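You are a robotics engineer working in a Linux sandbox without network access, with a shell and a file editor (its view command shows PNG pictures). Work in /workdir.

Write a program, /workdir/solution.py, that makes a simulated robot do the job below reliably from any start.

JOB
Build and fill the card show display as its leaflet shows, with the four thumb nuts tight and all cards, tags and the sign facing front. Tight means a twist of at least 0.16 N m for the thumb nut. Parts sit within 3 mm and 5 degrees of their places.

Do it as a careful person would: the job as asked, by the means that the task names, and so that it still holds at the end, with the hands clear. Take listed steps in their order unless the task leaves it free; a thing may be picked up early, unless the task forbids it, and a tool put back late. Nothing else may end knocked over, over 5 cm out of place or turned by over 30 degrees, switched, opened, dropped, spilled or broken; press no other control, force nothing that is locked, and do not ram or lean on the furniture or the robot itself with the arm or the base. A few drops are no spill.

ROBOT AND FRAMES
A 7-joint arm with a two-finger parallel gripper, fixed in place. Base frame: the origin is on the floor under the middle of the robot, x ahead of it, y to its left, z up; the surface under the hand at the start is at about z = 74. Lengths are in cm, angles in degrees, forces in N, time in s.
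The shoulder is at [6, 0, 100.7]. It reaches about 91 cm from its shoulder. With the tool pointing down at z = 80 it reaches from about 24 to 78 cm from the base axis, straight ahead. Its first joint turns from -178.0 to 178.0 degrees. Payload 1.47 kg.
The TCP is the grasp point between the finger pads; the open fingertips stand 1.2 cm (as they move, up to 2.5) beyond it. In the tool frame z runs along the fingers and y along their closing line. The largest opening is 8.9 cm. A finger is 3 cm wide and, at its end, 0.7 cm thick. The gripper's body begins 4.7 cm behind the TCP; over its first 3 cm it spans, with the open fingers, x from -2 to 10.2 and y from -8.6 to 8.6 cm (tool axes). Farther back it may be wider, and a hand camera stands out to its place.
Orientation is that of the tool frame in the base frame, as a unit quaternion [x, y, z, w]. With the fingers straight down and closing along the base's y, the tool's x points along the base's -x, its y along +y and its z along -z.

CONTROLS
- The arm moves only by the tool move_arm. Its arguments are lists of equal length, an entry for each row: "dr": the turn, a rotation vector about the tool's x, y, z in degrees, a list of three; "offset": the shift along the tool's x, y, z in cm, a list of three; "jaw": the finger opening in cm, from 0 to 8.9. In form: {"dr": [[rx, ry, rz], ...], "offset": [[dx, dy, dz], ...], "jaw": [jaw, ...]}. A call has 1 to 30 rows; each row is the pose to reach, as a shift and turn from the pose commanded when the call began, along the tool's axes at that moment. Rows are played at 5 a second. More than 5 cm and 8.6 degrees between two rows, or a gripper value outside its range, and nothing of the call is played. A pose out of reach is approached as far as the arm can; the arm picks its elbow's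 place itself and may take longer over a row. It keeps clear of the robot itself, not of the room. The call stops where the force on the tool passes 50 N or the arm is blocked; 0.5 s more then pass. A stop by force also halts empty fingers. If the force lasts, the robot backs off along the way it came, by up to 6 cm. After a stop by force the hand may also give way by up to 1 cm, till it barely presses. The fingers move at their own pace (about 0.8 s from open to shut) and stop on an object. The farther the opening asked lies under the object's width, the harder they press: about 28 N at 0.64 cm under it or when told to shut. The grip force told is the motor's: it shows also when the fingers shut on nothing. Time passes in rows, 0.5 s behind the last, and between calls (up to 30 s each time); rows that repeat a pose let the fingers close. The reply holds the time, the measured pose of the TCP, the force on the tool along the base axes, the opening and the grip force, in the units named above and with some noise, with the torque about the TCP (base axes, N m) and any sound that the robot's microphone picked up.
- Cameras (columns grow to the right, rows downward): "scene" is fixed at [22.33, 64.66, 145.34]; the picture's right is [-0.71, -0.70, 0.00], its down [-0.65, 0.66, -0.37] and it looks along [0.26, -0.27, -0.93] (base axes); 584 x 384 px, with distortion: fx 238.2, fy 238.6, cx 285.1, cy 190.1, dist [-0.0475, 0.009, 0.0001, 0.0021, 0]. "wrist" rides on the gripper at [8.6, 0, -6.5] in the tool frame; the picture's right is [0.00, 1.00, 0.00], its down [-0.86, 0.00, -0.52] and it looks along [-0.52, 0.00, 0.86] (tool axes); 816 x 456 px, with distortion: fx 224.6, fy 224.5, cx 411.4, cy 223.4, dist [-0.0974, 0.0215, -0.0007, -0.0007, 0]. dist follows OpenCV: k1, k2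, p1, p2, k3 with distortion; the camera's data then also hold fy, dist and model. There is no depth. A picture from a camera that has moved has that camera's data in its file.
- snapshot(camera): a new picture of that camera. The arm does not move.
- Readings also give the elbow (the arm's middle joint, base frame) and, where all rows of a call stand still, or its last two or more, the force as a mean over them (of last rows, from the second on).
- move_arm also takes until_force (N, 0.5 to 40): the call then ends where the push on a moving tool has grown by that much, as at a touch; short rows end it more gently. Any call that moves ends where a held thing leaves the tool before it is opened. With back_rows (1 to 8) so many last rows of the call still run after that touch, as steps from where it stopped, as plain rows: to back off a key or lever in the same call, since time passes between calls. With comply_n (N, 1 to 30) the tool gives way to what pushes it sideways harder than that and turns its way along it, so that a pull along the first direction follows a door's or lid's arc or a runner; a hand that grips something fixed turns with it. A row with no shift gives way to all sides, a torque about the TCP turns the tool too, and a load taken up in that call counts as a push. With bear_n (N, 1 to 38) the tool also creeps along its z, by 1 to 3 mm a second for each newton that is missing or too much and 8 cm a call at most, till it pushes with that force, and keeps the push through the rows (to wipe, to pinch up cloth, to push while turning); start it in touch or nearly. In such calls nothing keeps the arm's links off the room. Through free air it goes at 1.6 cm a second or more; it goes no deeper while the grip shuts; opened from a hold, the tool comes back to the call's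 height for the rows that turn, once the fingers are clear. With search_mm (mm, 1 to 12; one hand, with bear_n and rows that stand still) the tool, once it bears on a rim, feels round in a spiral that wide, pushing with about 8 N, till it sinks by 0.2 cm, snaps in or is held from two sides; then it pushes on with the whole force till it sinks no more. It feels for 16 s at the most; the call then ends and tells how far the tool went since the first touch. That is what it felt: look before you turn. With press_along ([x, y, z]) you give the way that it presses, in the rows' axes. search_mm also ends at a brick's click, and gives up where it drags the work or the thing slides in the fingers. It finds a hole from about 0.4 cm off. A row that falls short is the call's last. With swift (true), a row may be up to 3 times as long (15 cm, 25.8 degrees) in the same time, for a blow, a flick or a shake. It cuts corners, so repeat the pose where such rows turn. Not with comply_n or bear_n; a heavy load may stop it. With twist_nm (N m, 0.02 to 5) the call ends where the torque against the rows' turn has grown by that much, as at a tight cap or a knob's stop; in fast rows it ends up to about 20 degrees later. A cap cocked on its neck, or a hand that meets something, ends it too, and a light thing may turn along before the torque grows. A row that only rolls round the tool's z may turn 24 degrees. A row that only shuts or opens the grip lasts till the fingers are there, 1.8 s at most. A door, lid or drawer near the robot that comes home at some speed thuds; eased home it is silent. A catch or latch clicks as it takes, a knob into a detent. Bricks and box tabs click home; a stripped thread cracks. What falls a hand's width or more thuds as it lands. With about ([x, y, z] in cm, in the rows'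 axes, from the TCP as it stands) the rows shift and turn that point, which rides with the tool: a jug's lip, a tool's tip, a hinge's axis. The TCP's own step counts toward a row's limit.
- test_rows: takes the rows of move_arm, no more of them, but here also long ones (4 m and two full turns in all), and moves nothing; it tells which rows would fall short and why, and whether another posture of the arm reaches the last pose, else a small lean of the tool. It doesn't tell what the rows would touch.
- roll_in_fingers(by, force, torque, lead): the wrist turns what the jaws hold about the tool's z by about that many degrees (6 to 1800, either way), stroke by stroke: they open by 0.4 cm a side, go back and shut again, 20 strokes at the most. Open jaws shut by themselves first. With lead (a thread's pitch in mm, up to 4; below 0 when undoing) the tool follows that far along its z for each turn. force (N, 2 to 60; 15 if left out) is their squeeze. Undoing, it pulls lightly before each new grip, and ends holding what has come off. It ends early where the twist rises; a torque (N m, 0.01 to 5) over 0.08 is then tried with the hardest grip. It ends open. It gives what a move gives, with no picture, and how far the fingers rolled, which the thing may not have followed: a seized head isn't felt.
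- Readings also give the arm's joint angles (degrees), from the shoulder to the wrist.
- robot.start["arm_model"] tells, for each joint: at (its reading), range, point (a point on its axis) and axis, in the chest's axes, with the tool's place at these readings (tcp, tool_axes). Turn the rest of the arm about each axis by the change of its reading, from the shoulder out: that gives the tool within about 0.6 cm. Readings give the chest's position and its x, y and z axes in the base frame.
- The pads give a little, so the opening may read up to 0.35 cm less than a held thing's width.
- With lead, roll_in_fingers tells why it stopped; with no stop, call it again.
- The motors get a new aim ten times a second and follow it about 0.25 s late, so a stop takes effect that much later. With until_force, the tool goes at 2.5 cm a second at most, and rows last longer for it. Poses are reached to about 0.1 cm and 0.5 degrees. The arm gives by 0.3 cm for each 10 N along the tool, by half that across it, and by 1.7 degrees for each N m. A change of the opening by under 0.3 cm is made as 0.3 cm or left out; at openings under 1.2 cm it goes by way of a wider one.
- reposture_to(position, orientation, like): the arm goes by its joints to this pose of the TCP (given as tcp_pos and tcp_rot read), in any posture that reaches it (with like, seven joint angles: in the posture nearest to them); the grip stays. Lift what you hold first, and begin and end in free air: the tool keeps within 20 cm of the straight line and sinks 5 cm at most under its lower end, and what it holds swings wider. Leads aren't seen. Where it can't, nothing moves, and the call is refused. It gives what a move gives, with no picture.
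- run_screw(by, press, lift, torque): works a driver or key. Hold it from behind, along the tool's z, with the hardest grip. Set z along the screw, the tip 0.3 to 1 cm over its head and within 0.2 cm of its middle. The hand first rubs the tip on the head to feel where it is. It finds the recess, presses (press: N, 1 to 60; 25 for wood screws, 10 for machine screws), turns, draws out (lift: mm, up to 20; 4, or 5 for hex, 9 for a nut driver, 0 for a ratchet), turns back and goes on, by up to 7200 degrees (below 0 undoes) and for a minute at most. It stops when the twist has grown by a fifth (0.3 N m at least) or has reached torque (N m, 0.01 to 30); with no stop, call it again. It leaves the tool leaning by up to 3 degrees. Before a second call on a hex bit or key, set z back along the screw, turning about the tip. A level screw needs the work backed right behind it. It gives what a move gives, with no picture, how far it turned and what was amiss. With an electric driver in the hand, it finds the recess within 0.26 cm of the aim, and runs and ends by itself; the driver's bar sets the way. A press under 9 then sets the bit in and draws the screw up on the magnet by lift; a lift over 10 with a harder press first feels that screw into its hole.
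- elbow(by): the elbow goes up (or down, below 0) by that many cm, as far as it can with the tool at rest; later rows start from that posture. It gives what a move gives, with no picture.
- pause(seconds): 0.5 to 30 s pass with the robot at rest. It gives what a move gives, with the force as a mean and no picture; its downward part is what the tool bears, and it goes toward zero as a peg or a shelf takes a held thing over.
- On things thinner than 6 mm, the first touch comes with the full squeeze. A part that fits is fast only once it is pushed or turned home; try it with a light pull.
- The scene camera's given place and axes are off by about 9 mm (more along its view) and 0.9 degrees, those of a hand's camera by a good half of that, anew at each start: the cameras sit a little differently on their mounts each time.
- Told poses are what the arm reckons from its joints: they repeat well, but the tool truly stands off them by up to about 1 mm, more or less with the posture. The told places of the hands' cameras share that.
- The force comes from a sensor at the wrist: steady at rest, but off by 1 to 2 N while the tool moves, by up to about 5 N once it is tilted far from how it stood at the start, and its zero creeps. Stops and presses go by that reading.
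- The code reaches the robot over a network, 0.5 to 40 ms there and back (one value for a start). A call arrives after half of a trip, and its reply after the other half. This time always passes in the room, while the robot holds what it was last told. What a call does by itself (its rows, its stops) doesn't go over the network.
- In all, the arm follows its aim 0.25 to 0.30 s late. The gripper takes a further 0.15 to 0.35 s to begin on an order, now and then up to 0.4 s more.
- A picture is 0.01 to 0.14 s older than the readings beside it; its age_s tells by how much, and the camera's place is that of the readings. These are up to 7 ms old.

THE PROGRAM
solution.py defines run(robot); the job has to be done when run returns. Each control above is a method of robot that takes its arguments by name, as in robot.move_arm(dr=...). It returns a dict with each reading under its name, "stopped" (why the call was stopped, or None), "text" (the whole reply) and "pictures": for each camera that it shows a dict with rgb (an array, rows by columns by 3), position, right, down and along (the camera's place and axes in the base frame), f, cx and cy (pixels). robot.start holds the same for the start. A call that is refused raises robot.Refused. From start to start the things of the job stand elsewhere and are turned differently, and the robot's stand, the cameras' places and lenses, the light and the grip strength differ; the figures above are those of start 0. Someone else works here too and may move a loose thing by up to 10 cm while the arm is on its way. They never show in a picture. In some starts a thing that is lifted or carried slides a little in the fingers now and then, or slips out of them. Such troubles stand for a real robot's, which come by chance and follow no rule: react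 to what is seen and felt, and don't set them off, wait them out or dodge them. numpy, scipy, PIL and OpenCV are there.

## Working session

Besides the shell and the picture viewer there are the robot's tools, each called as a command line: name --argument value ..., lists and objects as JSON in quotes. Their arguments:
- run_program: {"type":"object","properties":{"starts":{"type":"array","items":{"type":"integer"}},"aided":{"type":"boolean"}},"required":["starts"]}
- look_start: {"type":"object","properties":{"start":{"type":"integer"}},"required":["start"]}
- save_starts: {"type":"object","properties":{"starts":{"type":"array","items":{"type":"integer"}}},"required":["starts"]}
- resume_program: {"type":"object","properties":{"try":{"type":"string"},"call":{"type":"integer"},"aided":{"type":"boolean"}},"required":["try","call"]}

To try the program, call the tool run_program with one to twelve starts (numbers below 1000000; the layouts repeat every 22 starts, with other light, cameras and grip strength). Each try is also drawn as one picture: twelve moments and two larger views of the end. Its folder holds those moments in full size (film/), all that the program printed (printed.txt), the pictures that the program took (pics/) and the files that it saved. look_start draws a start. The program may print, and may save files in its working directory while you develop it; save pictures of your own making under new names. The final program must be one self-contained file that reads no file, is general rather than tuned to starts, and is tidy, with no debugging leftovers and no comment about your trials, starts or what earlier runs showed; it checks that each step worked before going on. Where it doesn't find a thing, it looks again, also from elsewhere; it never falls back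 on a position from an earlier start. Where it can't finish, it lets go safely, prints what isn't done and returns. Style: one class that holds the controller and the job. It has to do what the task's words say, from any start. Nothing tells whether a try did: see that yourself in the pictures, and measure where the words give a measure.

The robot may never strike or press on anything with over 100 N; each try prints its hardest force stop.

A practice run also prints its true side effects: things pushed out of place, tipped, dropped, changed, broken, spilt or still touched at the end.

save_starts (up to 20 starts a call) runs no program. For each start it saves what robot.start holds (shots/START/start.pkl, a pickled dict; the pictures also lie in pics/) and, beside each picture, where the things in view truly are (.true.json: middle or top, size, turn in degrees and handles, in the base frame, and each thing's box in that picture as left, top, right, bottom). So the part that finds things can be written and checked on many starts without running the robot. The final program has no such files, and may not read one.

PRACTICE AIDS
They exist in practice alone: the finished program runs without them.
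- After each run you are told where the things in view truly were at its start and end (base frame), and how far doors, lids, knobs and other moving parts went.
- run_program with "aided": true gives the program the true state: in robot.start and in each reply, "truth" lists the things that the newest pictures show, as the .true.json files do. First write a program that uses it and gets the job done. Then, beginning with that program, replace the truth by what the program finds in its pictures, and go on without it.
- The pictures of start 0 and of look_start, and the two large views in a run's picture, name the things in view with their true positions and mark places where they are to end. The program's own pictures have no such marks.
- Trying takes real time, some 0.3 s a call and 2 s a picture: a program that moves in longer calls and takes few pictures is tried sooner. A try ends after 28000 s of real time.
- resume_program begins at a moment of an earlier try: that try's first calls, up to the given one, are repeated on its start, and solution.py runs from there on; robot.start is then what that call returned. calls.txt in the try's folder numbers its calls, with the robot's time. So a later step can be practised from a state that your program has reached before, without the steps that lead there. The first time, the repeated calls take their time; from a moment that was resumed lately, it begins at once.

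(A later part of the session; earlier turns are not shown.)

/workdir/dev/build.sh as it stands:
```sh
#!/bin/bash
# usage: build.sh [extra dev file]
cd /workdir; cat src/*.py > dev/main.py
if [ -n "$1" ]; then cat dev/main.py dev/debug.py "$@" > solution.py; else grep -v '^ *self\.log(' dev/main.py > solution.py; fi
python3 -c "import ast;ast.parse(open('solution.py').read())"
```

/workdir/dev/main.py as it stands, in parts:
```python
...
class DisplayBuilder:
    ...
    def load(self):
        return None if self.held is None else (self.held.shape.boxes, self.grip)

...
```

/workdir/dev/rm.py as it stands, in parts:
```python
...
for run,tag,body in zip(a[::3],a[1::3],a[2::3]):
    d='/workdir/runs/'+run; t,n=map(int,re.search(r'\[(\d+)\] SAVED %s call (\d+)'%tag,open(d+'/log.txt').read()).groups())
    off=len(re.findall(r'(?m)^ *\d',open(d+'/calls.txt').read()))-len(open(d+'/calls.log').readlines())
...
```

```bash
cd /workdir && dev/build.sh && python3 dev/lint.py | grep -v "no doc"; cp solution.py dev/clean_053.py; rm -rf dev/src_053; cp -r src dev/src_053; md5sum solution.py; grep -n -E "self\.log|self\.chk|truth|open\(|pickle|traceback|self\.fm" solution.py; awk 'length>120' solution.py | wc -l; python3 -m pyflakes solution.py 2>&1 | head
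```

```text
2256 lines; 0 double blanks
bc7cf291e02fba06835b19f3ec57c087  solution.py
0
python3.13: No module named pyflakes
```

run_program --starts '[221,222,223,224,225,226,227,228,229,230,231,232]'

```text
start 221: the program ran to its end; ended at 2503 s after 1070 calls; force stops 0; side effects: none; picture: runs/053_start221/film.png
truly, at the start (base frame, cm): display plinth middle [34.4, 45.8, 75.1], turned -46.0 degrees; slotted rail middle [55.9, 18.8, 76.0], turned 43.0 degrees; slotted rail middle [59.7, 14.7, 76.0], turned 43.0 degrees; stepped side middle [46.6, 18.4, 80.3], turned -47.0 degrees; stepped side middle [56.8, 28.0, 80.3], turned -47.0 degrees; red card slab middle [8.8, 72.5, 81.7], turned -47.0 degrees; blue card slab middle [-1.3, 63.0, 81.7], turned -47.0 degrees; yellow card slab middle [15.4, 78.8, 81.7], turned -47.0 degrees; green card slab middle [5.4, 69.3, 81.7], turned -47.0 degrees; purple card slab middle [12.1, 75.7, 81.7], turned -47.0 degrees; orange card slab middle [2.1, 66.2, 81.7], turned -47.0 degrees; white price tag middle [11.3, 58.4, 77.0], turned -47.0 degrees; pink price tag middle [15.7, 62.5, 77.0], turned -47.0 degrees; teal price tag middle [7.0, 54.3, 77.0], turned -47.0 degrees; display sign middle [21.4, 68.2, 76.4], turned -47.0 degrees; thumb nut middle [39.9, 21.1, 75.6], turned 133.0 degrees
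truly, at the end (base frame, cm): display plinth middle [34.4, 45.8, 75.1], turned -46.0 degrees; slotted rail middle [35.2, 46.6, 79.5], turned 135.0 degrees; slotted rail middle [39.4, 50.8, 83.5], turned 134.0 degrees; stepped side middle [46.3, 39.5, 80.2], turned -46.0 degrees; stepped side middle [28.4, 57.8, 80.2], turned -46.0 degrees; red card slab middle [26.6, 47.3, 81.4], turned -46.0 degrees; blue card slab middle [35.8, 38.0, 81.4], turned -46.0 degrees; yellow card slab middle [30.6, 51.3, 85.8], turned -45.0 degrees; green card slab middle [39.7, 42.0, 85.8], turned -45.0 degrees; purple card slab middle [34.9, 55.4, 89.8], turned -46.0 degrees; orange card slab middle [44.0, 46.2, 89.8], turned -46.0 degrees; white price tag middle [31.2, 42.7, 77.3], turned -46.0 degrees; pink price tag middle [35.2, 46.6, 81.7], turned -45.0 degrees; teal price tag middle [39.5, 50.8, 85.7], turned -46.0 degrees; display sign middle [28.5, 40.1, 76.7], turned -46.0 degrees; thumb nut middle [48.4, 41.6, 85.3], turned -130.0 degrees
The display is built and filled.

start 222: the program ran to its end; ended at 3096 s after 1319 calls; force stops 0; side effects: none; picture: runs/053_start222/film.png
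truly, at the start (base frame, cm): display plinth middle [45.8, 35.6, 75.1], turned -149.0 degrees; slotted rail middle [69.5, 10.6, 76.0], turned 56.0 degrees; slotted rail middle [74.2, 7.5, 76.0], turned 56.0 degrees; stepped side middle [60.5, 8.3, 80.3], turned -34.0 degrees; stepped side middle [68.4, 19.9, 80.3], turned -34.0 degrees; red card slab middle [21.2, 60.1, 81.7], turned -54.0 degrees; blue card slab middle [10.1, 51.9, 81.7], turned -54.0 degrees; yellow card slab middle [28.7, 65.6, 81.7], turned -54.0 degrees; green card slab middle [17.5, 57.4, 81.7], turned -54.0 degrees; purple card slab middle [25.0, 62.8, 81.7], turned -54.0 degrees; orange card slab middle [13.8, 54.6, 81.7], turned -54.0 degrees; white price tag middle [22.1, 45.8, 77.0], turned -54.0 degrees; pink price tag middle [26.9, 49.4, 77.0], turned -54.0 degrees; teal price tag middle [17.3, 42.3, 77.0], turned -54.0 degrees; display sign middle [33.2, 54.3, 76.4], turned -54.0 degrees; thumb nut middle [53.5, 9.5, 75.6], turned 146.0 degrees
truly, at the end (base frame, cm): display plinth middle [45.8, 35.6, 75.1], turned -149.0 degrees; slotted rail middle [49.4, 29.5, 83.5], turned 31.0 degrees; slotted rail middle [46.4, 34.6, 79.5], turned 32.0 degrees; stepped side middle [37.0, 25.4, 80.2], turned -149.0 degrees; stepped side middle [58.9, 38.7, 80.2], turned -148.0 degrees; red card slab middle [49.0, 42.8, 81.4], turned -149.0 degrees; blue card slab middle [37.8, 36.0, 81.4], turned -149.0 degrees; yellow card slab middle [51.9, 37.9, 85.8], turned -148.0 degrees; green card slab middle [40.8, 31.1, 85.8], turned -148.0 degrees; purple card slab middle [55.0, 32.9, 89.8], turned -149.0 degrees; orange card slab middle [43.8, 26.1, 89.8], turned -149.0 degrees; white price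 tag middle [43.4, 39.4, 77.3], turned -149.0 degrees; pink price tag middle [46.5, 34.6, 81.7], turned -148.0 degrees; teal price tag middle [49.4, 29.5, 85.7], turned -149.0 degrees; display sign middle [41.5, 42.6, 76.7], turned -149.0 degrees; thumb nut middle [57.3, 41.3, 81.3], turned -105.0 degrees
The display is built and filled.

start 223: the program ran to its end; ended at 2117 s after 898 calls; force stops 0; side effects: none; picture: runs/053_start223/film.png
truly, at the start (base frame, cm): display plinth middle [45.5, 36.4, 75.1], turned -50.0 degrees; slotted rail middle [68.3, 11.9, 76.0], turned -131.0 degrees; slotted rail middle [71.0, 5.6, 76.0], turned 43.0 degrees; stepped side middle [57.9, 9.4, 80.3], turned -47.0 degrees; stepped side middle [68.2, 18.9, 80.3], turned -47.0 degrees; red card slab middle [17.8, 62.6, 81.7], turned -47.0 degrees; blue card slab middle [7.7, 53.1, 81.7], turned -47.0 degrees; yellow card slab middle [24.5, 68.9, 81.7], turned -47.0 degrees; green card slab middle [14.4, 59.4, 81.7], turned -47.0 degrees; purple card slab middle [21.2, 65.7, 81.7], turned -47.0 degrees; orange card slab middle [11.1, 56.2, 81.7], turned -47.0 degrees; white price tag middle [20.3, 48.5, 77.0], turned -47.0 degrees; pink price tag middle [24.7, 52.6, 77.0], turned -47.0 degrees; teal price tag middle [16.0, 44.4, 77.0], turned -47.0 degrees; display sign middle [30.4, 58.2, 76.4], turned -47.0 degrees; thumb nut middle [51.3, 12.1, 75.6], turned 133.0 degrees
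truly, at the end (base frame, cm): display plinth middle [45.5, 36.5, 75.1], turned -50.0 degrees; slotted rail middle [51.0, 41.1, 83.5], turned -50.0 degrees; slotted rail middle [46.5, 37.3, 79.5], turned 130.0 degrees; stepped side middle [57.0, 29.3, 80.2], turned -50.0 degrees; stepped side middle [40.6, 48.9, 80.2], turned -50.0 degrees; red card slab middle [38.0, 38.5, 81.4], turned -50.0 degrees; blue card slab middle [46.3, 28.6, 81.4], turned -50.0 degrees; yellow card slab middle [42.3, 42.3, 85.8], turned -50.0 degrees; green card slab middle [50.7, 32.3, 85.8], turned -50.0 degrees; purple card slab middle [46.9, 46.1, 89.8], turned -50.0 degrees; orange card slab middle [55.2, 36.1, 89.8], turned -50.0 degrees; white price tag middle [42.1, 33.6, 77.3], turned -50.0 degrees; pink price tag middle [46.5, 37.3, 81.7], turned -50.0 degrees; teal price tag middle [51.1, 41.0, 85.7], turned -50.0 degrees; display sign middle [39.2, 31.2, 76.7], turned -50.0 degrees; thumb nut middle [38.2, 47.0, 81.3], turned -116.0 degrees
The display is built and filled.

start 224: the program ran to its end; ended at 2468 s after 1082 calls; force stops 0; side effects: none; picture: runs/053_start224/film.png
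truly, at the start (base frame, cm): display plinth middle [42.4, 37.9, 75.1], turned -125.0 degrees; slotted rail middle [64.5, 12.5, 76.0], turned 43.0 degrees; slotted rail middle [65.1, 4.9, 76.0], turned -144.0 degrees; stepped side middle [55.2, 12.3, 80.3], turned -47.0 degrees; stepped side middle [65.5, 21.8, 80.3], turned -47.0 degrees; red card slab middle [15.6, 64.3, 81.7], turned -39.0 degrees; blue card slab middle [6.9, 53.5, 81.7], turned -39.0 degrees; yellow card slab middle [21.4, 71.4, 81.7], turned -39.0 degrees; green card slab middle [12.7, 60.7, 81.7], turned -39.0 degrees; purple card slab middle [18.5, 67.9, 81.7], turned -39.0 degrees; orange card slab middle [9.8, 57.1, 81.7], turned -39.0 degrees; white price tag middle [20.0, 50.7, 77.0], turned -39.0 degrees; pink price tag middle [23.8, 55.3, 77.0], turned -39.0 degrees; teal price tag middle [16.3, 46.0, 77.0], turned -39.0 degrees; display sign middle [28.7, 61.7, 76.4], turned -39.0 degrees; thumb nut middle [47.7, 14.1, 75.6], turned -136.0 degrees
truly, at the end (base frame, cm): display plinth middle [42.4, 37.9, 75.1], turned -125.0 degrees; slotted rail middle [43.4, 37.2, 79.5], turned 55.0 degrees; slotted rail middle [48.2, 33.7, 83.5], turned -125.0 degrees; stepped side middle [38.6, 24.9, 80.2], turned -125.0 degrees; stepped side middle [53.2, 46.0, 80.2], turned -125.0 degrees; red card slab middle [42.5, 45.8, 81.4], turned -125.0 degrees; blue card slab middle [35.0, 35.1, 81.4], turned -125.0 degrees; yellow card slab middle [47.1, 42.5, 85.8], turned -125.0 degrees; green card slab middle [39.7, 31.8, 85.8], turned -125.0 degrees; purple card slab middle [51.9, 39.0, 89.8], turned -125.0 degrees; orange card slab middle [44.5, 28.3, 89.8], turned -125.0 degrees; white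 price tag middle [38.8, 40.4, 77.3], turned -125.0 degrees; pink price tag middle [43.5, 37.2, 81.7], turned -125.0 degrees; teal price tag middle [48.2, 33.6, 85.7], turned -125.0 degrees; display sign middle [35.7, 42.6, 76.7], turned -125.0 degrees; thumb nut middle [50.7, 47.7, 81.3], turned -39.0 degrees
The display is built and filled.

start 225: the program ran to its end; ended at 2373 s after 990 calls; force stops 0; side effects: none; picture: runs/053_start225/film.png
truly, at the start (base frame, cm): display plinth middle [30.3, 34.4, 75.1], turned -38.0 degrees; slotted rail middle [60.0, 12.1, 76.0], turned 48.0 degrees; slotted rail middle [66.3, 10.7, 76.0], turned 44.0 degrees; stepped side middle [50.8, 11.1, 80.3], turned -42.0 degrees; stepped side middle [60.2, 21.4, 80.3], turned -42.0 degrees; red card slab middle [7.0, 66.6, 81.7], turned -45.0 degrees; blue card slab middle [-2.7, 56.8, 81.7], turned -45.0 degrees; yellow card slab middle [13.4, 73.1, 81.7], turned -45.0 degrees; green card slab middle [3.7, 63.3, 81.7], turned -45.0 degrees; purple card slab middle [10.2, 69.9, 81.7], turned -45.0 degrees; orange card slab middle [0.5, 60.0, 81.7], turned -45.0 degrees; white price tag middle [10.0, 52.6, 77.0], turned -45.0 degrees; pink price tag middle [14.2, 56.9, 77.0], turned -45.0 degrees; teal price tag middle [5.8, 48.3, 77.0], turned -45.0 degrees; display sign middle [19.7, 62.7, 76.4], turned -45.0 degrees; thumb nut middle [46.3, 13.1, 75.6], turned -158.0 degrees
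truly, at the end (base frame, cm): display plinth middle [30.3, 34.3, 75.1], turned -38.0 degrees; slotted rail middle [34.8, 39.9, 83.5], turned 141.0 degrees; slotted rail middle [31.1, 35.4, 79.5], turned 142.0 degrees; stepped side middle [43.0, 29.7, 80.2], turned -38.0 degrees; stepped side middle [22.9, 45.5, 80.2], turned -39.0 degrees; red card slab middle [22.5, 34.9, 81.4], turned -39.0 degrees; blue card slab middle [32.7, 26.8, 81.4], turned -38.0 degrees; yellow card slab middle [26.0, 39.4, 85.8], turned -38.0 degrees; green card slab middle [36.2, 31.3, 85.8], turned -38.0 degrees; purple card slab middle [29.7, 44.0, 89.8], turned -39.0 degrees; orange card slab middle [39.9, 35.9, 89.8], turned -39.0 degrees; white price tag middle [27.6, 30.8, 77.3], turned -38.0 degrees; pink price tag middle [31.1, 35.4, 81.7], turned -38.0 degrees; teal price tag middle [34.8, 39.9, 85.7], turned -39.0 degrees; display sign middle [25.2, 28.0, 76.7], turned -38.0 degrees; thumb nut middle [44.8, 32.1, 85.3], turned -3.0 degrees
The display is built and filled.

start 226: the program ran to its end; ended at 2370 s after 997 calls; force stops 0; side effects: none; picture: runs/053_start226/film.png
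truly, at the start (base frame, cm): display plinth middle [31.0, 45.0, 75.1], turned -64.0 degrees; slotted rail middle [57.4, 21.1, 76.0], turned 45.0 degrees; slotted rail middle [61.3, 17.2, 76.0], turned 45.0 degrees; stepped side middle [48.1, 20.5, 80.3], turned -45.0 degrees; stepped side middle [58.0, 30.4, 80.3], turned -45.0 degrees; red card slab middle [7.1, 74.6, 81.7], turned -45.0 degrees; blue card slab middle [-2.6, 64.8, 81.7], turned -45.0 degrees; yellow card slab middle [13.6, 81.1, 81.7], turned -45.0 degrees; green card slab middle [3.9, 71.3, 81.7], turned -45.0 degrees; purple card slab middle [10.4, 77.9, 81.7], turned -45.0 degrees; orange card slab middle [0.6, 68.1, 81.7], turned -45.0 degrees; white price tag middle [10.1, 60.6, 77.0], turned -45.0 degrees; pink price tag middle [14.4, 64.8, 77.0], turned -45.0 degrees; teal price tag middle [5.9, 56.4, 77.0], turned -45.0 degrees; display sign middle [19.9, 70.6, 76.4], turned -45.0 degrees; thumb nut middle [41.4, 23.0, 75.6], turned 135.0 degrees
truly, at the end (base frame, cm): display plinth middle [31.0, 45.1, 75.1], turned -63.0 degrees; slotted rail middle [32.1, 45.6, 79.5], turned 117.0 degrees; slotted rail middle [37.4, 48.3, 83.5], turned 117.0 degrees; stepped side middle [40.5, 35.5, 80.2], turned -64.0 degrees; stepped side middle [29.0, 58.4, 80.2], turned -64.0 degrees; red card slab middle [24.1, 48.9, 81.4], turned -63.0 degrees; blue card slab middle [29.9, 37.3, 81.4], turned -63.0 degrees; yellow card slab middle [29.1, 51.5, 85.8], turned -63.0 degrees; green card slab middle [35.0, 39.9, 85.8], turned -63.0 degrees; purple card slab middle [34.5, 54.2, 89.8], turned -63.0 degrees; orange card slab middle [40.3, 42.6, 89.8], turned -63.0 degrees; white price tag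 middle [27.0, 43.1, 77.3], turned -63.0 degrees; pink price tag middle [32.1, 45.6, 81.7], turned -63.0 degrees; teal price tag middle [37.4, 48.3, 85.7], turned -63.0 degrees; display sign middle [23.7, 41.4, 76.7], turned -63.0 degrees; thumb nut middle [26.3, 57.1, 81.3], turned -100.0 degrees
The display is built and filled.

start 227: the program ran to its end; ended at 2625 s after 1115 calls; force stops 0; side effects: none; picture: runs/053_start227/film.png
truly, at the start (base frame, cm): display plinth middle [26.9, 40.8, 75.1], turned 165.0 degrees; slotted rail middle [53.8, 17.6, 76.0], turned 45.0 degrees; slotted rail middle [58.5, 8.7, 75.8], turned -120.0 degrees; stepped side middle [44.5, 17.0, 80.3], turned -45.0 degrees; stepped side middle [54.4, 26.9, 80.3], turned -45.0 degrees; red card slab middle [3.6, 71.1, 81.7], turned -45.0 degrees; blue card slab middle [-6.2, 61.3, 81.7], turned -45.0 degrees; yellow card slab middle [10.1, 77.6, 81.7], turned -45.0 degrees; green card slab middle [0.4, 67.8, 81.7], turned -45.0 degrees; purple card slab middle [6.9, 74.3, 81.7], turned -45.0 degrees; orange card slab middle [-2.9, 64.6, 81.7], turned -45.0 degrees; white price tag middle [6.6, 57.1, 77.0], turned -45.0 degrees; pink price tag middle [10.8, 61.3, 77.0], turned -45.0 degrees; teal price tag middle [2.3, 52.8, 77.0], turned -45.0 degrees; display sign middle [16.3, 67.1, 76.4], turned -45.0 degrees; thumb nut middle [37.8, 19.4, 75.6], turned 135.0 degrees
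truly, at the end (base frame, cm): display plinth middle [26.9, 40.8, 75.1], turned 166.0 degrees; slotted rail middle [26.6, 39.6, 79.5], turned -14.0 degrees; slotted rail middle [25.1, 33.9, 83.5], turned 165.0 degrees; stepped side middle [13.5, 39.9, 80.2], turned 165.0 degrees; stepped side middle [38.3, 33.6, 80.2], turned 166.0 degrees; red card slab middle [34.3, 43.5, 81.4], turned 166.0 degrees; blue card slab middle [21.7, 46.8, 81.4], turned 166.0 degrees; yellow card slab middle [32.9, 38.0, 85.8], turned 166.0 degrees; green card slab middle [20.3, 41.2, 85.8], turned 166.0 degrees; purple card slab middle [31.3, 32.2, 89.8], turned 165.0 degrees; orange card slab middle [18.7, 35.5, 89.8], turned 165.0 degrees; white price tag middle [28.0, 45.1, 77.3], turned 166.0 degrees; pink price tag middle [26.6, 39.6, 81.7], turned 166.0 degrees; teal price tag middle [25.0, 33.9, 85.7], turned 165.0 degrees; display sign middle [29.0, 48.7, 76.7], turned 166.0 degrees; thumb nut middle [12.7, 37.0, 85.3], turned -27.0 degrees
The display is built and filled.

start 228: the program ran to its end; ended at 2182 s after 932 calls; force stops 0; side effects: none; picture: runs/053_start228/film.png
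truly, at the start (base frame, cm): display plinth middle [44.5, 5.6, 75.1], turned -89.0 degrees; slotted rail middle [44.0, -31.9, 76.0], turned 2.0 degrees; slotted rail middle [44.1, -37.5, 76.0], turned 2.0 degrees; stepped side middle [36.8, -25.9, 80.3], turned -88.0 degrees; stepped side middle [50.8, -25.5, 80.3], turned -88.0 degrees; red card slab middle [47.8, 42.7, 81.7], turned -90.0 degrees; blue card slab middle [34.0, 42.7, 81.7], turned -90.0 degrees; yellow card slab middle [57.0, 42.7, 81.7], turned -90.0 degrees; green card slab middle [43.2, 42.7, 81.7], turned -90.0 degrees; purple card slab middle [52.4, 42.7, 81.7], turned -90.0 degrees; orange card slab middle [38.6, 42.7, 81.7], turned -90.0 degrees; white price tag middle [40.0, 30.7, 77.0], turned -90.0 degrees; pink price tag middle [46.0, 30.7, 77.0], turned -90.0 degrees; teal price tag middle [34.0, 30.7, 77.0], turned -90.0 degrees; display sign middle [54.0, 30.9, 76.4], turned -90.0 degrees; thumb nut middle [33.6, -19.5, 75.6], turned 92.0 degrees
truly, at the end (base frame, cm): display plinth middle [44.5, 5.5, 75.1], turned -89.0 degrees; slotted rail middle [45.7, 5.6, 79.5], turned 91.0 degrees; slotted rail middle [51.6, 5.6, 83.5], turned 91.0 degrees; stepped side middle [48.8, -7.2, 80.2], turned -90.0 degrees; stepped side middle [48.6, 18.4, 80.2], turned -90.0 degrees; red card slab middle [40.0, 12.1, 81.4], turned -89.0 degrees; blue card slab middle [40.1, -1.0, 81.4], turned -89.0 degrees; yellow card slab middle [45.6, 12.0, 85.8], turned -89.0 degrees; green card slab middle [45.8, -1.0, 85.8], turned -89.0 degrees; purple card slab middle [51.6, 12.1, 89.8], turned -89.0 degrees; orange card slab middle [51.7, -1.0, 89.8], turned -89.0 degrees; pink price tag middle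 [45.7, 5.5, 81.7], turned -89.0 degrees; teal price tag middle [51.7, 5.6, 85.7], turned -89.0 degrees; display sign middle [36.4, 5.4, 76.7], turned -89.0 degrees; thumb nut middle [51.8, -7.2, 85.3], turned 172.0 degrees; thumb nut middle [51.6, 18.4, 85.3], turned -162.0 degrees
The display is built and filled.

start 229: the program ran to its end; ended at 2629 s after 1156 calls; force stops 0; side effects: none; picture: runs/053_start229/film.png
truly, at the start (base frame, cm): display plinth middle [33.3, 32.5, 75.1], turned -57.0 degrees; slotted rail middle [61.3, 8.0, 76.0], turned 50.0 degrees; slotted rail middle [65.6, 4.4, 76.0], turned 50.0 degrees; stepped side middle [52.1, 6.6, 80.3], turned -40.0 degrees; stepped side middle [61.0, 17.3, 80.3], turned -40.0 degrees; red card slab middle [9.5, 62.5, 81.7], turned -45.0 degrees; blue card slab middle [-0.2, 52.7, 81.7], turned -45.0 degrees; yellow card slab middle [15.9, 69.1, 81.7], turned -45.0 degrees; green card slab middle [6.2, 59.3, 81.7], turned -45.0 degrees; purple card slab middle [12.7, 65.8, 81.7], turned -45.0 degrees; orange card slab middle [3.0, 56.0, 81.7], turned -45.0 degrees; white price tag middle [12.5, 48.6, 77.0], turned -45.0 degrees; pink price tag middle [16.8, 52.8, 77.0], turned -45.0 degrees; teal price tag middle [8.3, 44.3, 77.0], turned -45.0 degrees; display sign middle [22.2, 58.7, 76.4], turned -45.0 degrees; thumb nut middle [46.6, 9.7, 75.6], turned 164.0 degrees
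truly, at the end (base frame, cm): display plinth middle [33.2, 32.5, 75.1], turned -56.0 degrees; slotted rail middle [34.1, 33.1, 79.5], turned 124.0 degrees; slotted rail middle [39.1, 36.4, 83.5], turned 124.0 degrees; stepped side middle [43.8, 24.1, 80.2], turned -57.0 degrees; stepped side middle [29.6, 45.4, 80.2], turned -56.0 degrees; red card slab middle [25.9, 35.3, 81.4], turned -56.0 degrees; blue card slab middle [33.2, 24.5, 81.4], turned -56.0 degrees; yellow card slab middle [30.6, 38.5, 85.8], turned -56.0 degrees; green card slab middle [37.8, 27.8, 85.8], turned -56.0 degrees; purple card slab middle [35.6, 41.7, 89.8], turned -56.0 degrees; orange card slab middle [42.8, 31.0, 89.8], turned -56.0 degrees; pink price tag middle [34.2, 33.2, 81.7], turned -56.0 degrees; teal price tag middle [39.1, 36.4, 85.7], turned -56.0 degrees; display sign middle [26.4, 28.0, 76.7], turned -56.0 degrees; thumb nut middle [46.3, 25.8, 85.3], turned -96.0 degrees; thumb nut middle [32.1, 47.1, 85.3], turned -122.0 degrees
The display is built and filled.

start 230: the program ran to its end; ended at 2279 s after 974 calls; force stops 0; side effects: none; picture: runs/053_start230/film.png
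truly, at the start (base frame, cm): display plinth middle [48.3, -0.5, 75.1], turned -84.0 degrees; slotted rail middle [43.9, -35.5, 76.0], turned 2.0 degrees; slotted rail middle [41.9, -45.3, 75.7], turned 10.0 degrees; stepped side middle [36.7, -29.6, 80.3], turned -88.0 degrees; stepped side middle [50.7, -29.1, 80.3], turned -88.0 degrees; red card slab middle [45.0, 37.5, 81.7], turned -90.0 degrees; blue card slab middle [31.2, 37.4, 81.7], turned -90.0 degrees; yellow card slab middle [54.2, 37.5, 81.7], turned -90.0 degrees; green card slab middle [40.4, 37.4, 81.7], turned -90.0 degrees; purple card slab middle [49.6, 37.5, 81.7], turned -90.0 degrees; orange card slab middle [35.8, 37.4, 81.7], turned -90.0 degrees; white price tag middle [37.3, 25.4, 77.0], turned -90.0 degrees; pink price tag middle [43.3, 25.5, 77.0], turned -90.0 degrees; teal price tag middle [31.3, 25.4, 77.0], turned -90.0 degrees; display sign middle [51.2, 25.7, 76.4], turned -90.0 degrees; thumb nut middle [31.8, -25.1, 75.6], turned -123.0 degrees
truly, at the end (base frame, cm): display plinth middle [48.4, -0.5, 75.1], turned -84.0 degrees; slotted rail middle [49.6, -0.3, 79.5], turned -84.0 degrees; slotted rail middle [55.6, 0.2, 83.5], turned -84.0 degrees; stepped side middle [53.8, -12.9, 80.2], turned -85.0 degrees; stepped side middle [51.2, 12.6, 80.2], turned -84.0 degrees; red card slab middle [43.3, 5.5, 81.4], turned -84.0 degrees; blue card slab middle [44.5, -7.5, 81.4], turned -84.0 degrees; yellow card slab middle [48.9, 6.2, 85.8], turned -84.0 degrees; green card slab middle [50.3, -6.7, 85.8], turned -84.0 degrees; purple card slab middle [55.0, 6.6, 89.8], turned -84.0 degrees; orange card slab middle [56.3, -6.4, 89.8], turned -84.0 degrees; white price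 tag middle [43.9, -1.0, 77.3], turned -84.0 degrees; pink price tag middle [49.6, -0.3, 81.7], turned -84.0 degrees; teal price tag middle [55.6, 0.1, 85.7], turned -84.0 degrees; display sign middle [40.2, -1.3, 76.7], turned -84.0 degrees; thumb nut middle [56.8, -12.6, 85.3], turned 21.0 degrees
The display is built and filled.

start 231: the program ran to its end; ended at 2512 s after 1098 calls; force stops 0; side effects: none; picture: runs/053_start231/film.png
truly, at the start (base frame, cm): display plinth middle [44.1, -3.2, 75.1], turned -88.0 degrees; slotted rail middle [45.0, -38.4, 76.0], turned 4.0 degrees; slotted rail middle [39.5, -44.2, 76.0], turned 9.0 degrees; stepped side middle [37.6, -32.8, 80.3], turned -86.0 degrees; stepped side middle [51.5, -31.8, 80.3], turned -86.0 degrees; red card slab middle [45.3, 36.5, 81.7], turned -85.0 degrees; blue card slab middle [31.5, 35.2, 81.7], turned -85.0 degrees; yellow card slab middle [54.4, 37.3, 81.7], turned -85.0 degrees; green card slab middle [40.7, 36.1, 81.7], turned -85.0 degrees; purple card slab middle [49.9, 36.9, 81.7], turned -85.0 degrees; orange card slab middle [36.1, 35.6, 81.7], turned -85.0 degrees; white price tag middle [38.6, 23.8, 77.0], turned -85.0 degrees; pink price tag middle [44.6, 24.4, 77.0], turned -85.0 degrees; teal price tag middle [32.6, 23.3, 77.0], turned -85.0 degrees; display sign middle [52.5, 25.3, 76.4], turned -85.0 degrees; thumb nut middle [34.1, -26.6, 75.6], turned 94.0 degrees
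truly, at the end (base frame, cm): display plinth middle [44.1, -3.2, 75.1], turned -88.0 degrees; slotted rail middle [51.3, -3.0, 83.5], turned -88.0 degrees; slotted rail middle [45.3, -3.2, 79.5], turned -88.0 degrees; stepped side middle [48.8, -15.9, 80.2], turned -88.0 degrees; stepped side middle [47.9, 9.7, 80.2], turned -88.0 degrees; red card slab middle [39.5, 3.2, 81.4], turned -88.0 degrees; blue card slab middle [39.9, -9.8, 81.4], turned -88.0 degrees; yellow card slab middle [45.1, 3.2, 85.8], turned -88.0 degrees; green card slab middle [45.6, -9.7, 85.8], turned -88.0 degrees; purple card slab middle [51.1, 3.5, 89.8], turned -88.0 degrees; orange card slab middle [51.5, -9.4, 89.8], turned -88.0 degrees; white price tag middle [39.7, -3.4, 77.3], turned -88.0 degrees; pink price tag middle [45.4, -3.3, 81.7], turned -88.0 degrees; teal price tag middle [51.3, -3.0, 85.7], turned -88.0 degrees; display sign middle [36.0, -3.5, 76.7], turned -88.0 degrees; thumb nut middle [51.8, -15.8, 85.3], turned -159.0 degrees
The display is built and filled.

start 232: the program ran to its end; ended at 2537 s after 1075 calls; force stops 0; side effects: none; picture: runs/053_start232/film.png
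truly, at the start (base frame, cm): display plinth middle [35.0, 47.2, 75.1], turned -164.0 degrees; slotted rail middle [56.3, 20.0, 76.0], turned 47.0 degrees; slotted rail middle [63.1, 14.4, 75.9], turned 37.0 degrees; stepped side middle [47.1, 19.0, 80.3], turned -43.0 degrees; stepped side middle [56.6, 29.3, 80.3], turned -43.0 degrees; red card slab middle [6.1, 73.4, 81.7], turned -45.0 degrees; blue card slab middle [-3.7, 63.7, 81.7], turned -45.0 degrees; yellow card slab middle [12.7, 79.8, 81.7], turned -45.0 degrees; green card slab middle [2.8, 70.1, 81.7], turned -45.0 degrees; purple card slab middle [9.4, 76.6, 81.7], turned -45.0 degrees; orange card slab middle [-0.5, 66.9, 81.7], turned -45.0 degrees; white price tag middle [8.9, 59.3, 77.0], turned -45.0 degrees; pink price tag middle [13.2, 63.5, 77.0], turned -45.0 degrees; teal price tag middle [4.7, 55.1, 77.0], turned -45.0 degrees; display sign middle [18.8, 69.3, 76.4], turned -45.0 degrees; thumb nut middle [40.3, 21.2, 75.6], turned 137.0 degrees
truly, at the end (base frame, cm): display plinth middle [35.0, 47.2, 75.1], turned -164.0 degrees; slotted rail middle [35.3, 46.1, 79.5], turned 16.0 degrees; slotted rail middle [37.0, 40.4, 83.5], turned 16.0 degrees; stepped side middle [23.8, 39.6, 80.2], turned -164.0 degrees; stepped side middle [48.4, 46.7, 80.2], turned -164.0 degrees; red card slab middle [40.0, 53.3, 81.4], turned -164.0 degrees; blue card slab middle [27.5, 49.7, 81.4], turned -164.0 degrees; yellow card slab middle [41.6, 47.9, 85.8], turned -164.0 degrees; green card slab middle [29.1, 44.2, 85.8], turned -164.0 degrees; purple card slab middle [43.3, 42.2, 89.8], turned -164.0 degrees; orange card slab middle [30.8, 38.6, 89.8], turned -164.0 degrees; white price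 tag middle [33.8, 51.5, 77.3], turned -164.0 degrees; pink price tag middle [35.3, 46.0, 81.7], turned -164.0 degrees; teal price tag middle [37.1, 40.4, 85.7], turned -164.0 degrees; display sign middle [32.7, 55.0, 76.7], turned -164.0 degrees; thumb nut middle [49.2, 43.8, 85.3], turned -126.0 degrees
The display is built and filled.
```

```bash
cd /workdir && md5sum solution.py dev/clean_053.py runs/053_start221/solution.py && cat > dev/chk53.py <<'E'
import numpy as np
# plinth, lower rail, upper rail, side, side, red, blue, yellow, green, purple, orange, white, pink, teal, sign
D={221:"34.4 45.8 35.2 46.6 39.4 50.8 46.3 39.5 28.4 57.8 26.6 47.3 35.8 38.0 30.6 51.3 39.7 42.0 34.9 55.4 44.0 46.2 31.2 42.7 35.2 46.6 39.5 50.8 28.5 40.1 -46",
222:"45.8 35.6 46.4 34.6 49.4 29.5 37.0 25.4 58.9 38.7 49.0 42.8 37.8 36.0 51.9 37.9 40.8 31.1 55.0 32.9 43.8 26.1 43.4 39.4 46.5 34.6 49.4 29.5 41.5 42.6 -149",
223:"45.5 36.5 46.5 37.3 51.0 41.1 57.0 29.3 40.6 48.9 38.0 38.5 46.3 28.6 42.3 42.3 50.7 32.3 46.9 46.1 55.2 36.1 42.1 33.6 46.5 37.3 51.1 41.0 39.2 31.2 -50",
224:"42.4 37.9 43.4 37.2 48.2 33.7 38.6 24.9 53.2 46.0 42.5 45.8 35.0 35.1 47.1 42.5 39.7 31.8 51.9 39.0 44.5 28.3 38.8 40.4 43.5 37.2 48.2 33.6 35.7 42.6 -125",
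225:"30.3 34.3 31.1 35.4 34.8 39.9 43.0 29.7 22.9 45.5 22.5 34.9 32.7 26.8 26.0 39.4 36.2 31.3 29.7 44.0 39.9 35.9 27.6 30.8 31.1 35.4 34.8 39.9 25.2 28.0 -38",
226:"31.0 45.1 32.1 45.6 37.4 48.3 40.5 35.5 29.0 58.4 24.1 48.9 29.9 37.3 29.1 51.5 35.0 39.9 34.5 54.2 40.3 42.6 27.0 43.1 32.1 45.6 37.4 48.3 23.7 41.4 -63",
227:"26.9 40.8 26.6 39.6 25.1 33.9 13.5 39.9 38.3 33.6 34.3 43.5 21.7 46.8 32.9 38.0 20.3 41.2 31.3 32.2 18.7 35.5 28.0 45.1 26.6 39.6 25.0 33.9 29.0 48.7 166",
228:"44.5 5.5 45.7 5.6 51.6 5.6 48.8 -7.2 48.6 18.4 40.0 12.1 40.1 -1.0 45.6 12.0 45.8 -1.0 51.6 12.1 51.7 -1.0 nan nan 45.7 5.5 51.7 5.6 36.4 5.4 -89",
229:"33.2 32.5 34.1 33.1 39.1 36.4 43.8 24.1 29.6 45.4 25.9 35.3 33.2 24.5 30.6 38.5 37.8 27.8 35.6 41.7 42.8 31.0 nan nan 34.2 33.2 39.1 36.4 26.4 28.0 -56",
230:"48.4 -0.5 49.6 -0.3 55.6 0.2 53.8 -12.9 51.2 12.6 43.3 5.5 44.5 -7.5 48.9 6.2 50.3 -6.7 55.0 6.6 56.3 -6.4 43.9 -1.0 49.6 -0.3 55.6 0.1 40.2 -1.3 -84",
231:"44.1 -3.2 45.3 -3.2 51.3 -3.0 48.8 -15.9 47.9 9.7 39.5 3.2 39.9 -9.8 45.1 3.2 45.6 -9.7 51.1 3.5 51.5 -9.4 39.7 -3.4 45.4 -3.3 51.3 -3.0 36.0 -3.5 -88",
232:"35.0 47.2 35.3 46.1 37.0 40.4 23.8 39.6 48.4 46.7 40.0 53.3 27.5 49.7 41.6 47.9 29.1 44.2 43.3 42.2 30.8 38.6 33.8 51.5 35.3 46.0 37.1 40.4 32.7 55.0 -164"}
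N=np.array([(0,0),(0,1.2),(0,7.2),(12.8,4.2),(-12.8,4.2),(-6.5,-4.5),(6.5,-4.5),(-6.5,1.2),(6.5,1.2),(-6.5,7.2),(6.5,7.2),(0,-4.5),(0,1.2),(0,7.2),(0,-8.2)])
for k,s in D.items():
    v=np.array(s.split(),float); P=v[:-1].reshape(-1,2); best=[]
    for a in np.radians(v[-1]+np.linspace(-.5,.5,11)):
        e=np.linalg.norm((P-P[0])@np.array([[np.cos(a),-np.sin(a)],[np.sin(a),np.cos(a)]])-N,axis=1); best.append((np.nansum(e**2),np.nanmax(e)))
    print(k,'worst %.1f mm'%(10*min(best)[1]),end='; ')
E
python3 dev/chk53.py; echo; python3 - <<'E'
import glob,cv2,numpy as np
rows=[]
for s in (228,229):
    F=sorted(glob.glob(f'/workdir/runs/053_start{s}/pics/*_wrist.png'),key=lambda f:int(f.split('/')[-1].split('_')[0]))[-3:]
    rows.append(np.hstack([cv2.imread(f)[:400,150:670] for f in F]))
cv2.imwrite('/workdir/view/a.png',np.vstack(rows))
E
```

```text
bc7cf291e02fba06835b19f3ec57c087  solution.py
bc7cf291e02fba06835b19f3ec57c087  dev/clean_053.py
bc7cf291e02fba06835b19f3ec57c087  runs/053_start221/solution.py
221 worst 1.4 mm; 222 worst 1.7 mm; 223 worst 1.6 mm; 224 worst 1.8 mm; 225 worst 1.7 mm; 226 worst 0.9 mm; 227 worst 1.2 mm; 228 worst 1.5 mm; 229 worst 2.0 mm; 230 worst 1.7 mm; 231 worst 1.7 mm; 232 worst 1.4 mm; 
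```

View /workdir/view/a.png

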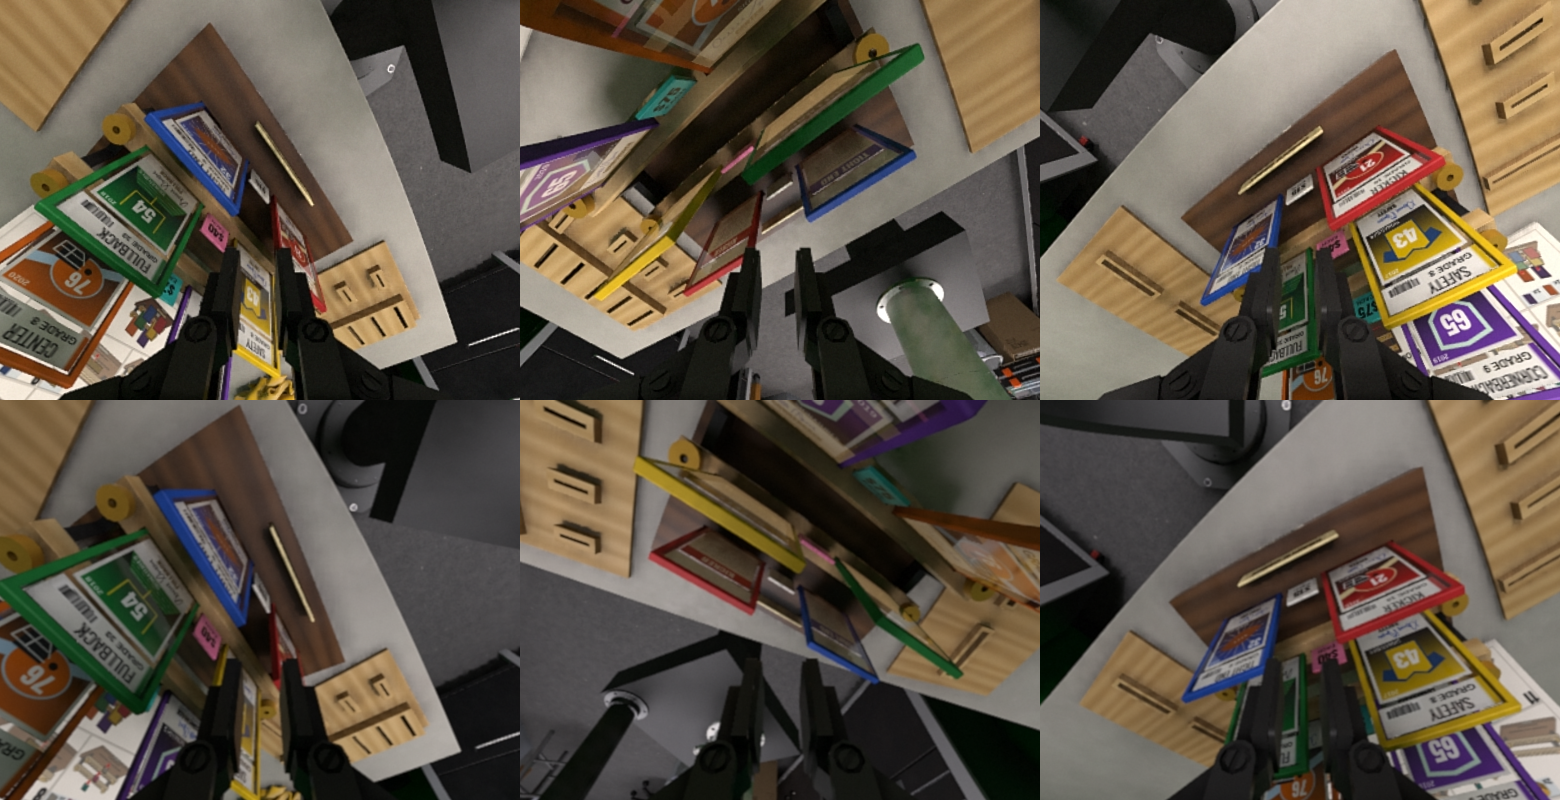

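```bash
cd /workdir && cat > dev/lost53.py <<'E'
import glob,json,re,sys,cv2,numpy as np
def searches(d):
    L=[l.split() for l in open(d+'/calls.txt')]
    S=[i for i,l in enumerate(L) if l[3]=='snapshot']
    F=sorted(glob.glob(d+'/pics/*_wrist.png'),key=lambda f:int(f.split('/')[-1].split('_')[0]))[1:]
    C=[json.load(open(f[:-4]+'.json')) for f in F]
    out=[];k=12
    while k<len(C)-5:
        P=np.array([c['position'] for c in C[k:k+3]]);A=np.array([c['along'] for c in C[k:k+3]])
        Q=P+26*A; R=np.array([c['right'] for c in C[k:k+3]]); h=np.degrees(np.arctan2(R[:,1],R[:,0])); dh=(np.diff(h)+180)%360-180
        if np.abs(dh-110).max()<3: out.append((int(float(L[S[k]][1])),F[k-1:k+6])); k+=6
        else: k+=1
    return out
tiles=[]
for d in sorted(glob.glob('/workdir/runs/'+sys.argv[1]+'_*')):
    o=searches(d); print(d[-3:],[t for t,_ in o],end='; ')
    for t,F in o:
        im=np.hstack([cv2.resize(cv2.imread(F[i])[30:400,190:630],(250,210),interpolation=cv2.INTER_AREA) for i in (0,5)]); cv2.putText(im,'%s %ds'%(d[-3:],t),(3,16),0,.55,(0,255,255),2); tiles.append(im)
while len(tiles)%4: tiles.append(0*tiles[0])
cv2.imwrite('/workdir/view/a.png',np.vstack([np.hstack(tiles[i:i+4]) for i in range(0,len(tiles),4)]))
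E
python3 dev/lost53.py 052; echo; grep -c LOST runs/052_*/log.txt | sed 's/.*start//;s/\/log.txt//' | tr '\n' ' '; echo; python3 dev/lost53.py 053
```

```text
201 [263, 520]; 207 []; 208 []; 212 [957, 1976]; 213 [1963]; 214 [248, 1862, 2195]; 215 [464, 731, 1451, 1543, 1654, 1733, 2315, 2584]; 216 [1776]; 217 [703]; 218 [1923]; 219 []; 220 [1814, 2106]; 
201:2 207:0 208:0 212:2 213:1 214:3 215:8 216:1 217:1 218:1 219:0 220:2 
221 [722, 2033, 2289]; 222 [981, 1070, 1154, 1241, 1296, 1867, 1945, 2024, 2099, 2277, 2396]; 223 []; 224 [1919]; 225 [1972]; 226 [1661, 1901, 2134]; 227 [105, 1054, 2149, 2405]; 228 []; 229 []; 230 [105, 742]; 231 [1709]; 232 [265, 1733, 2037, 2289]; 
```

View /workdir/view/a.png

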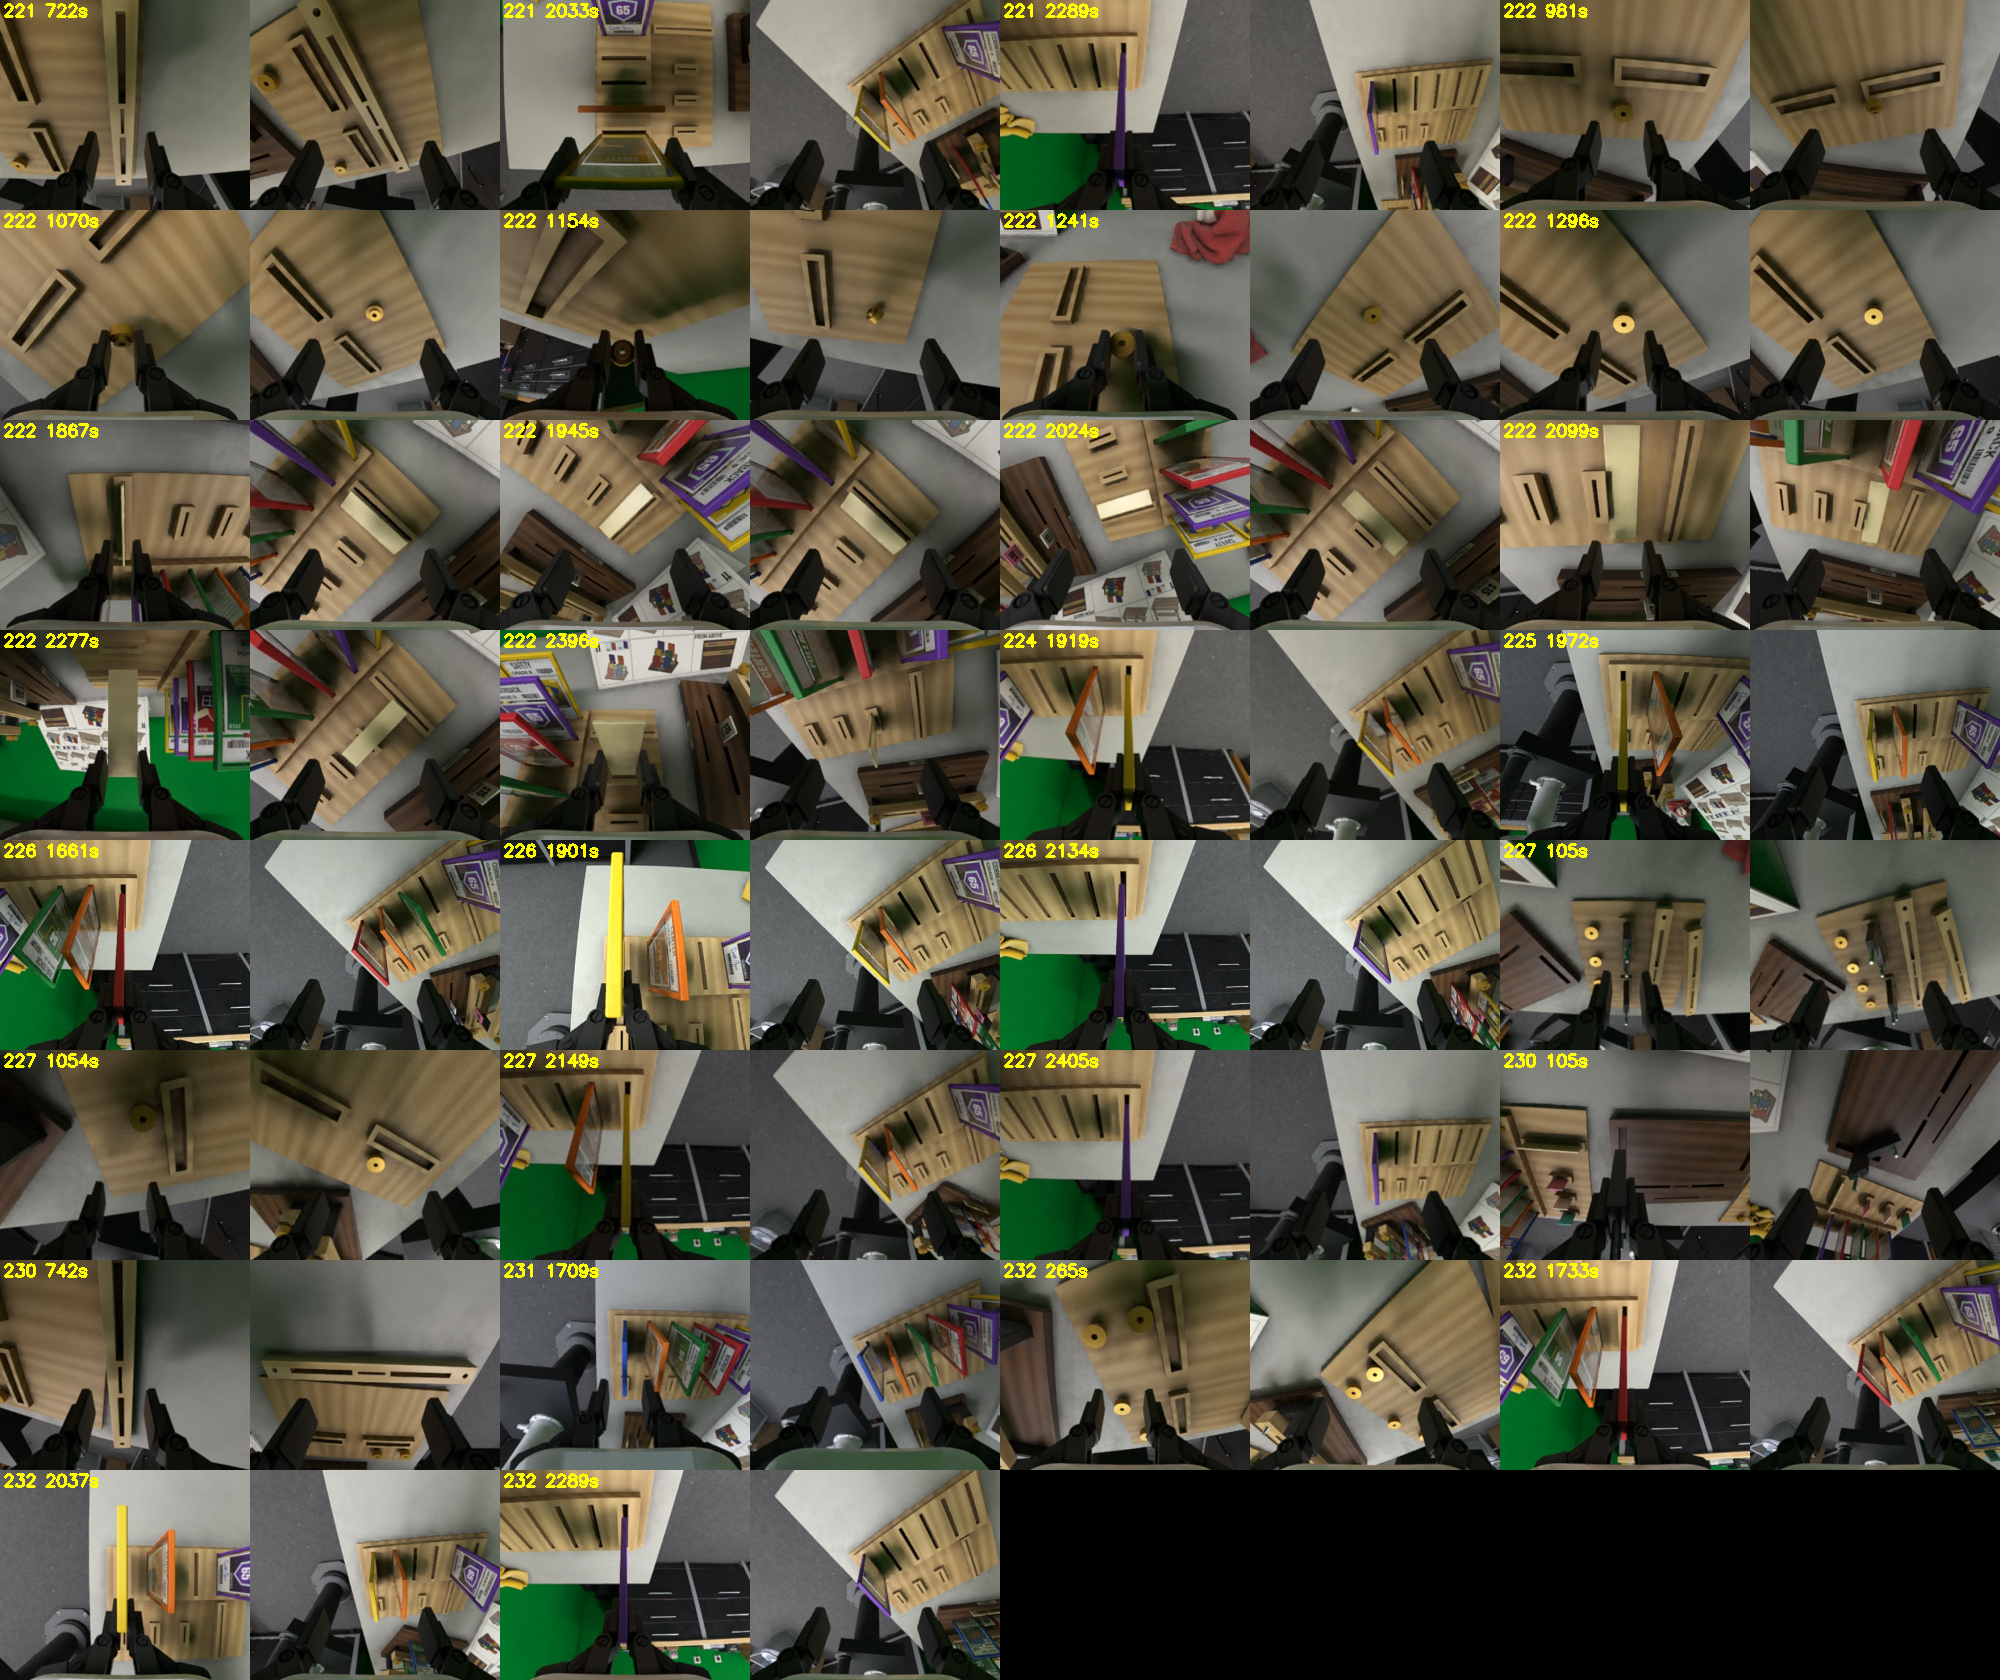

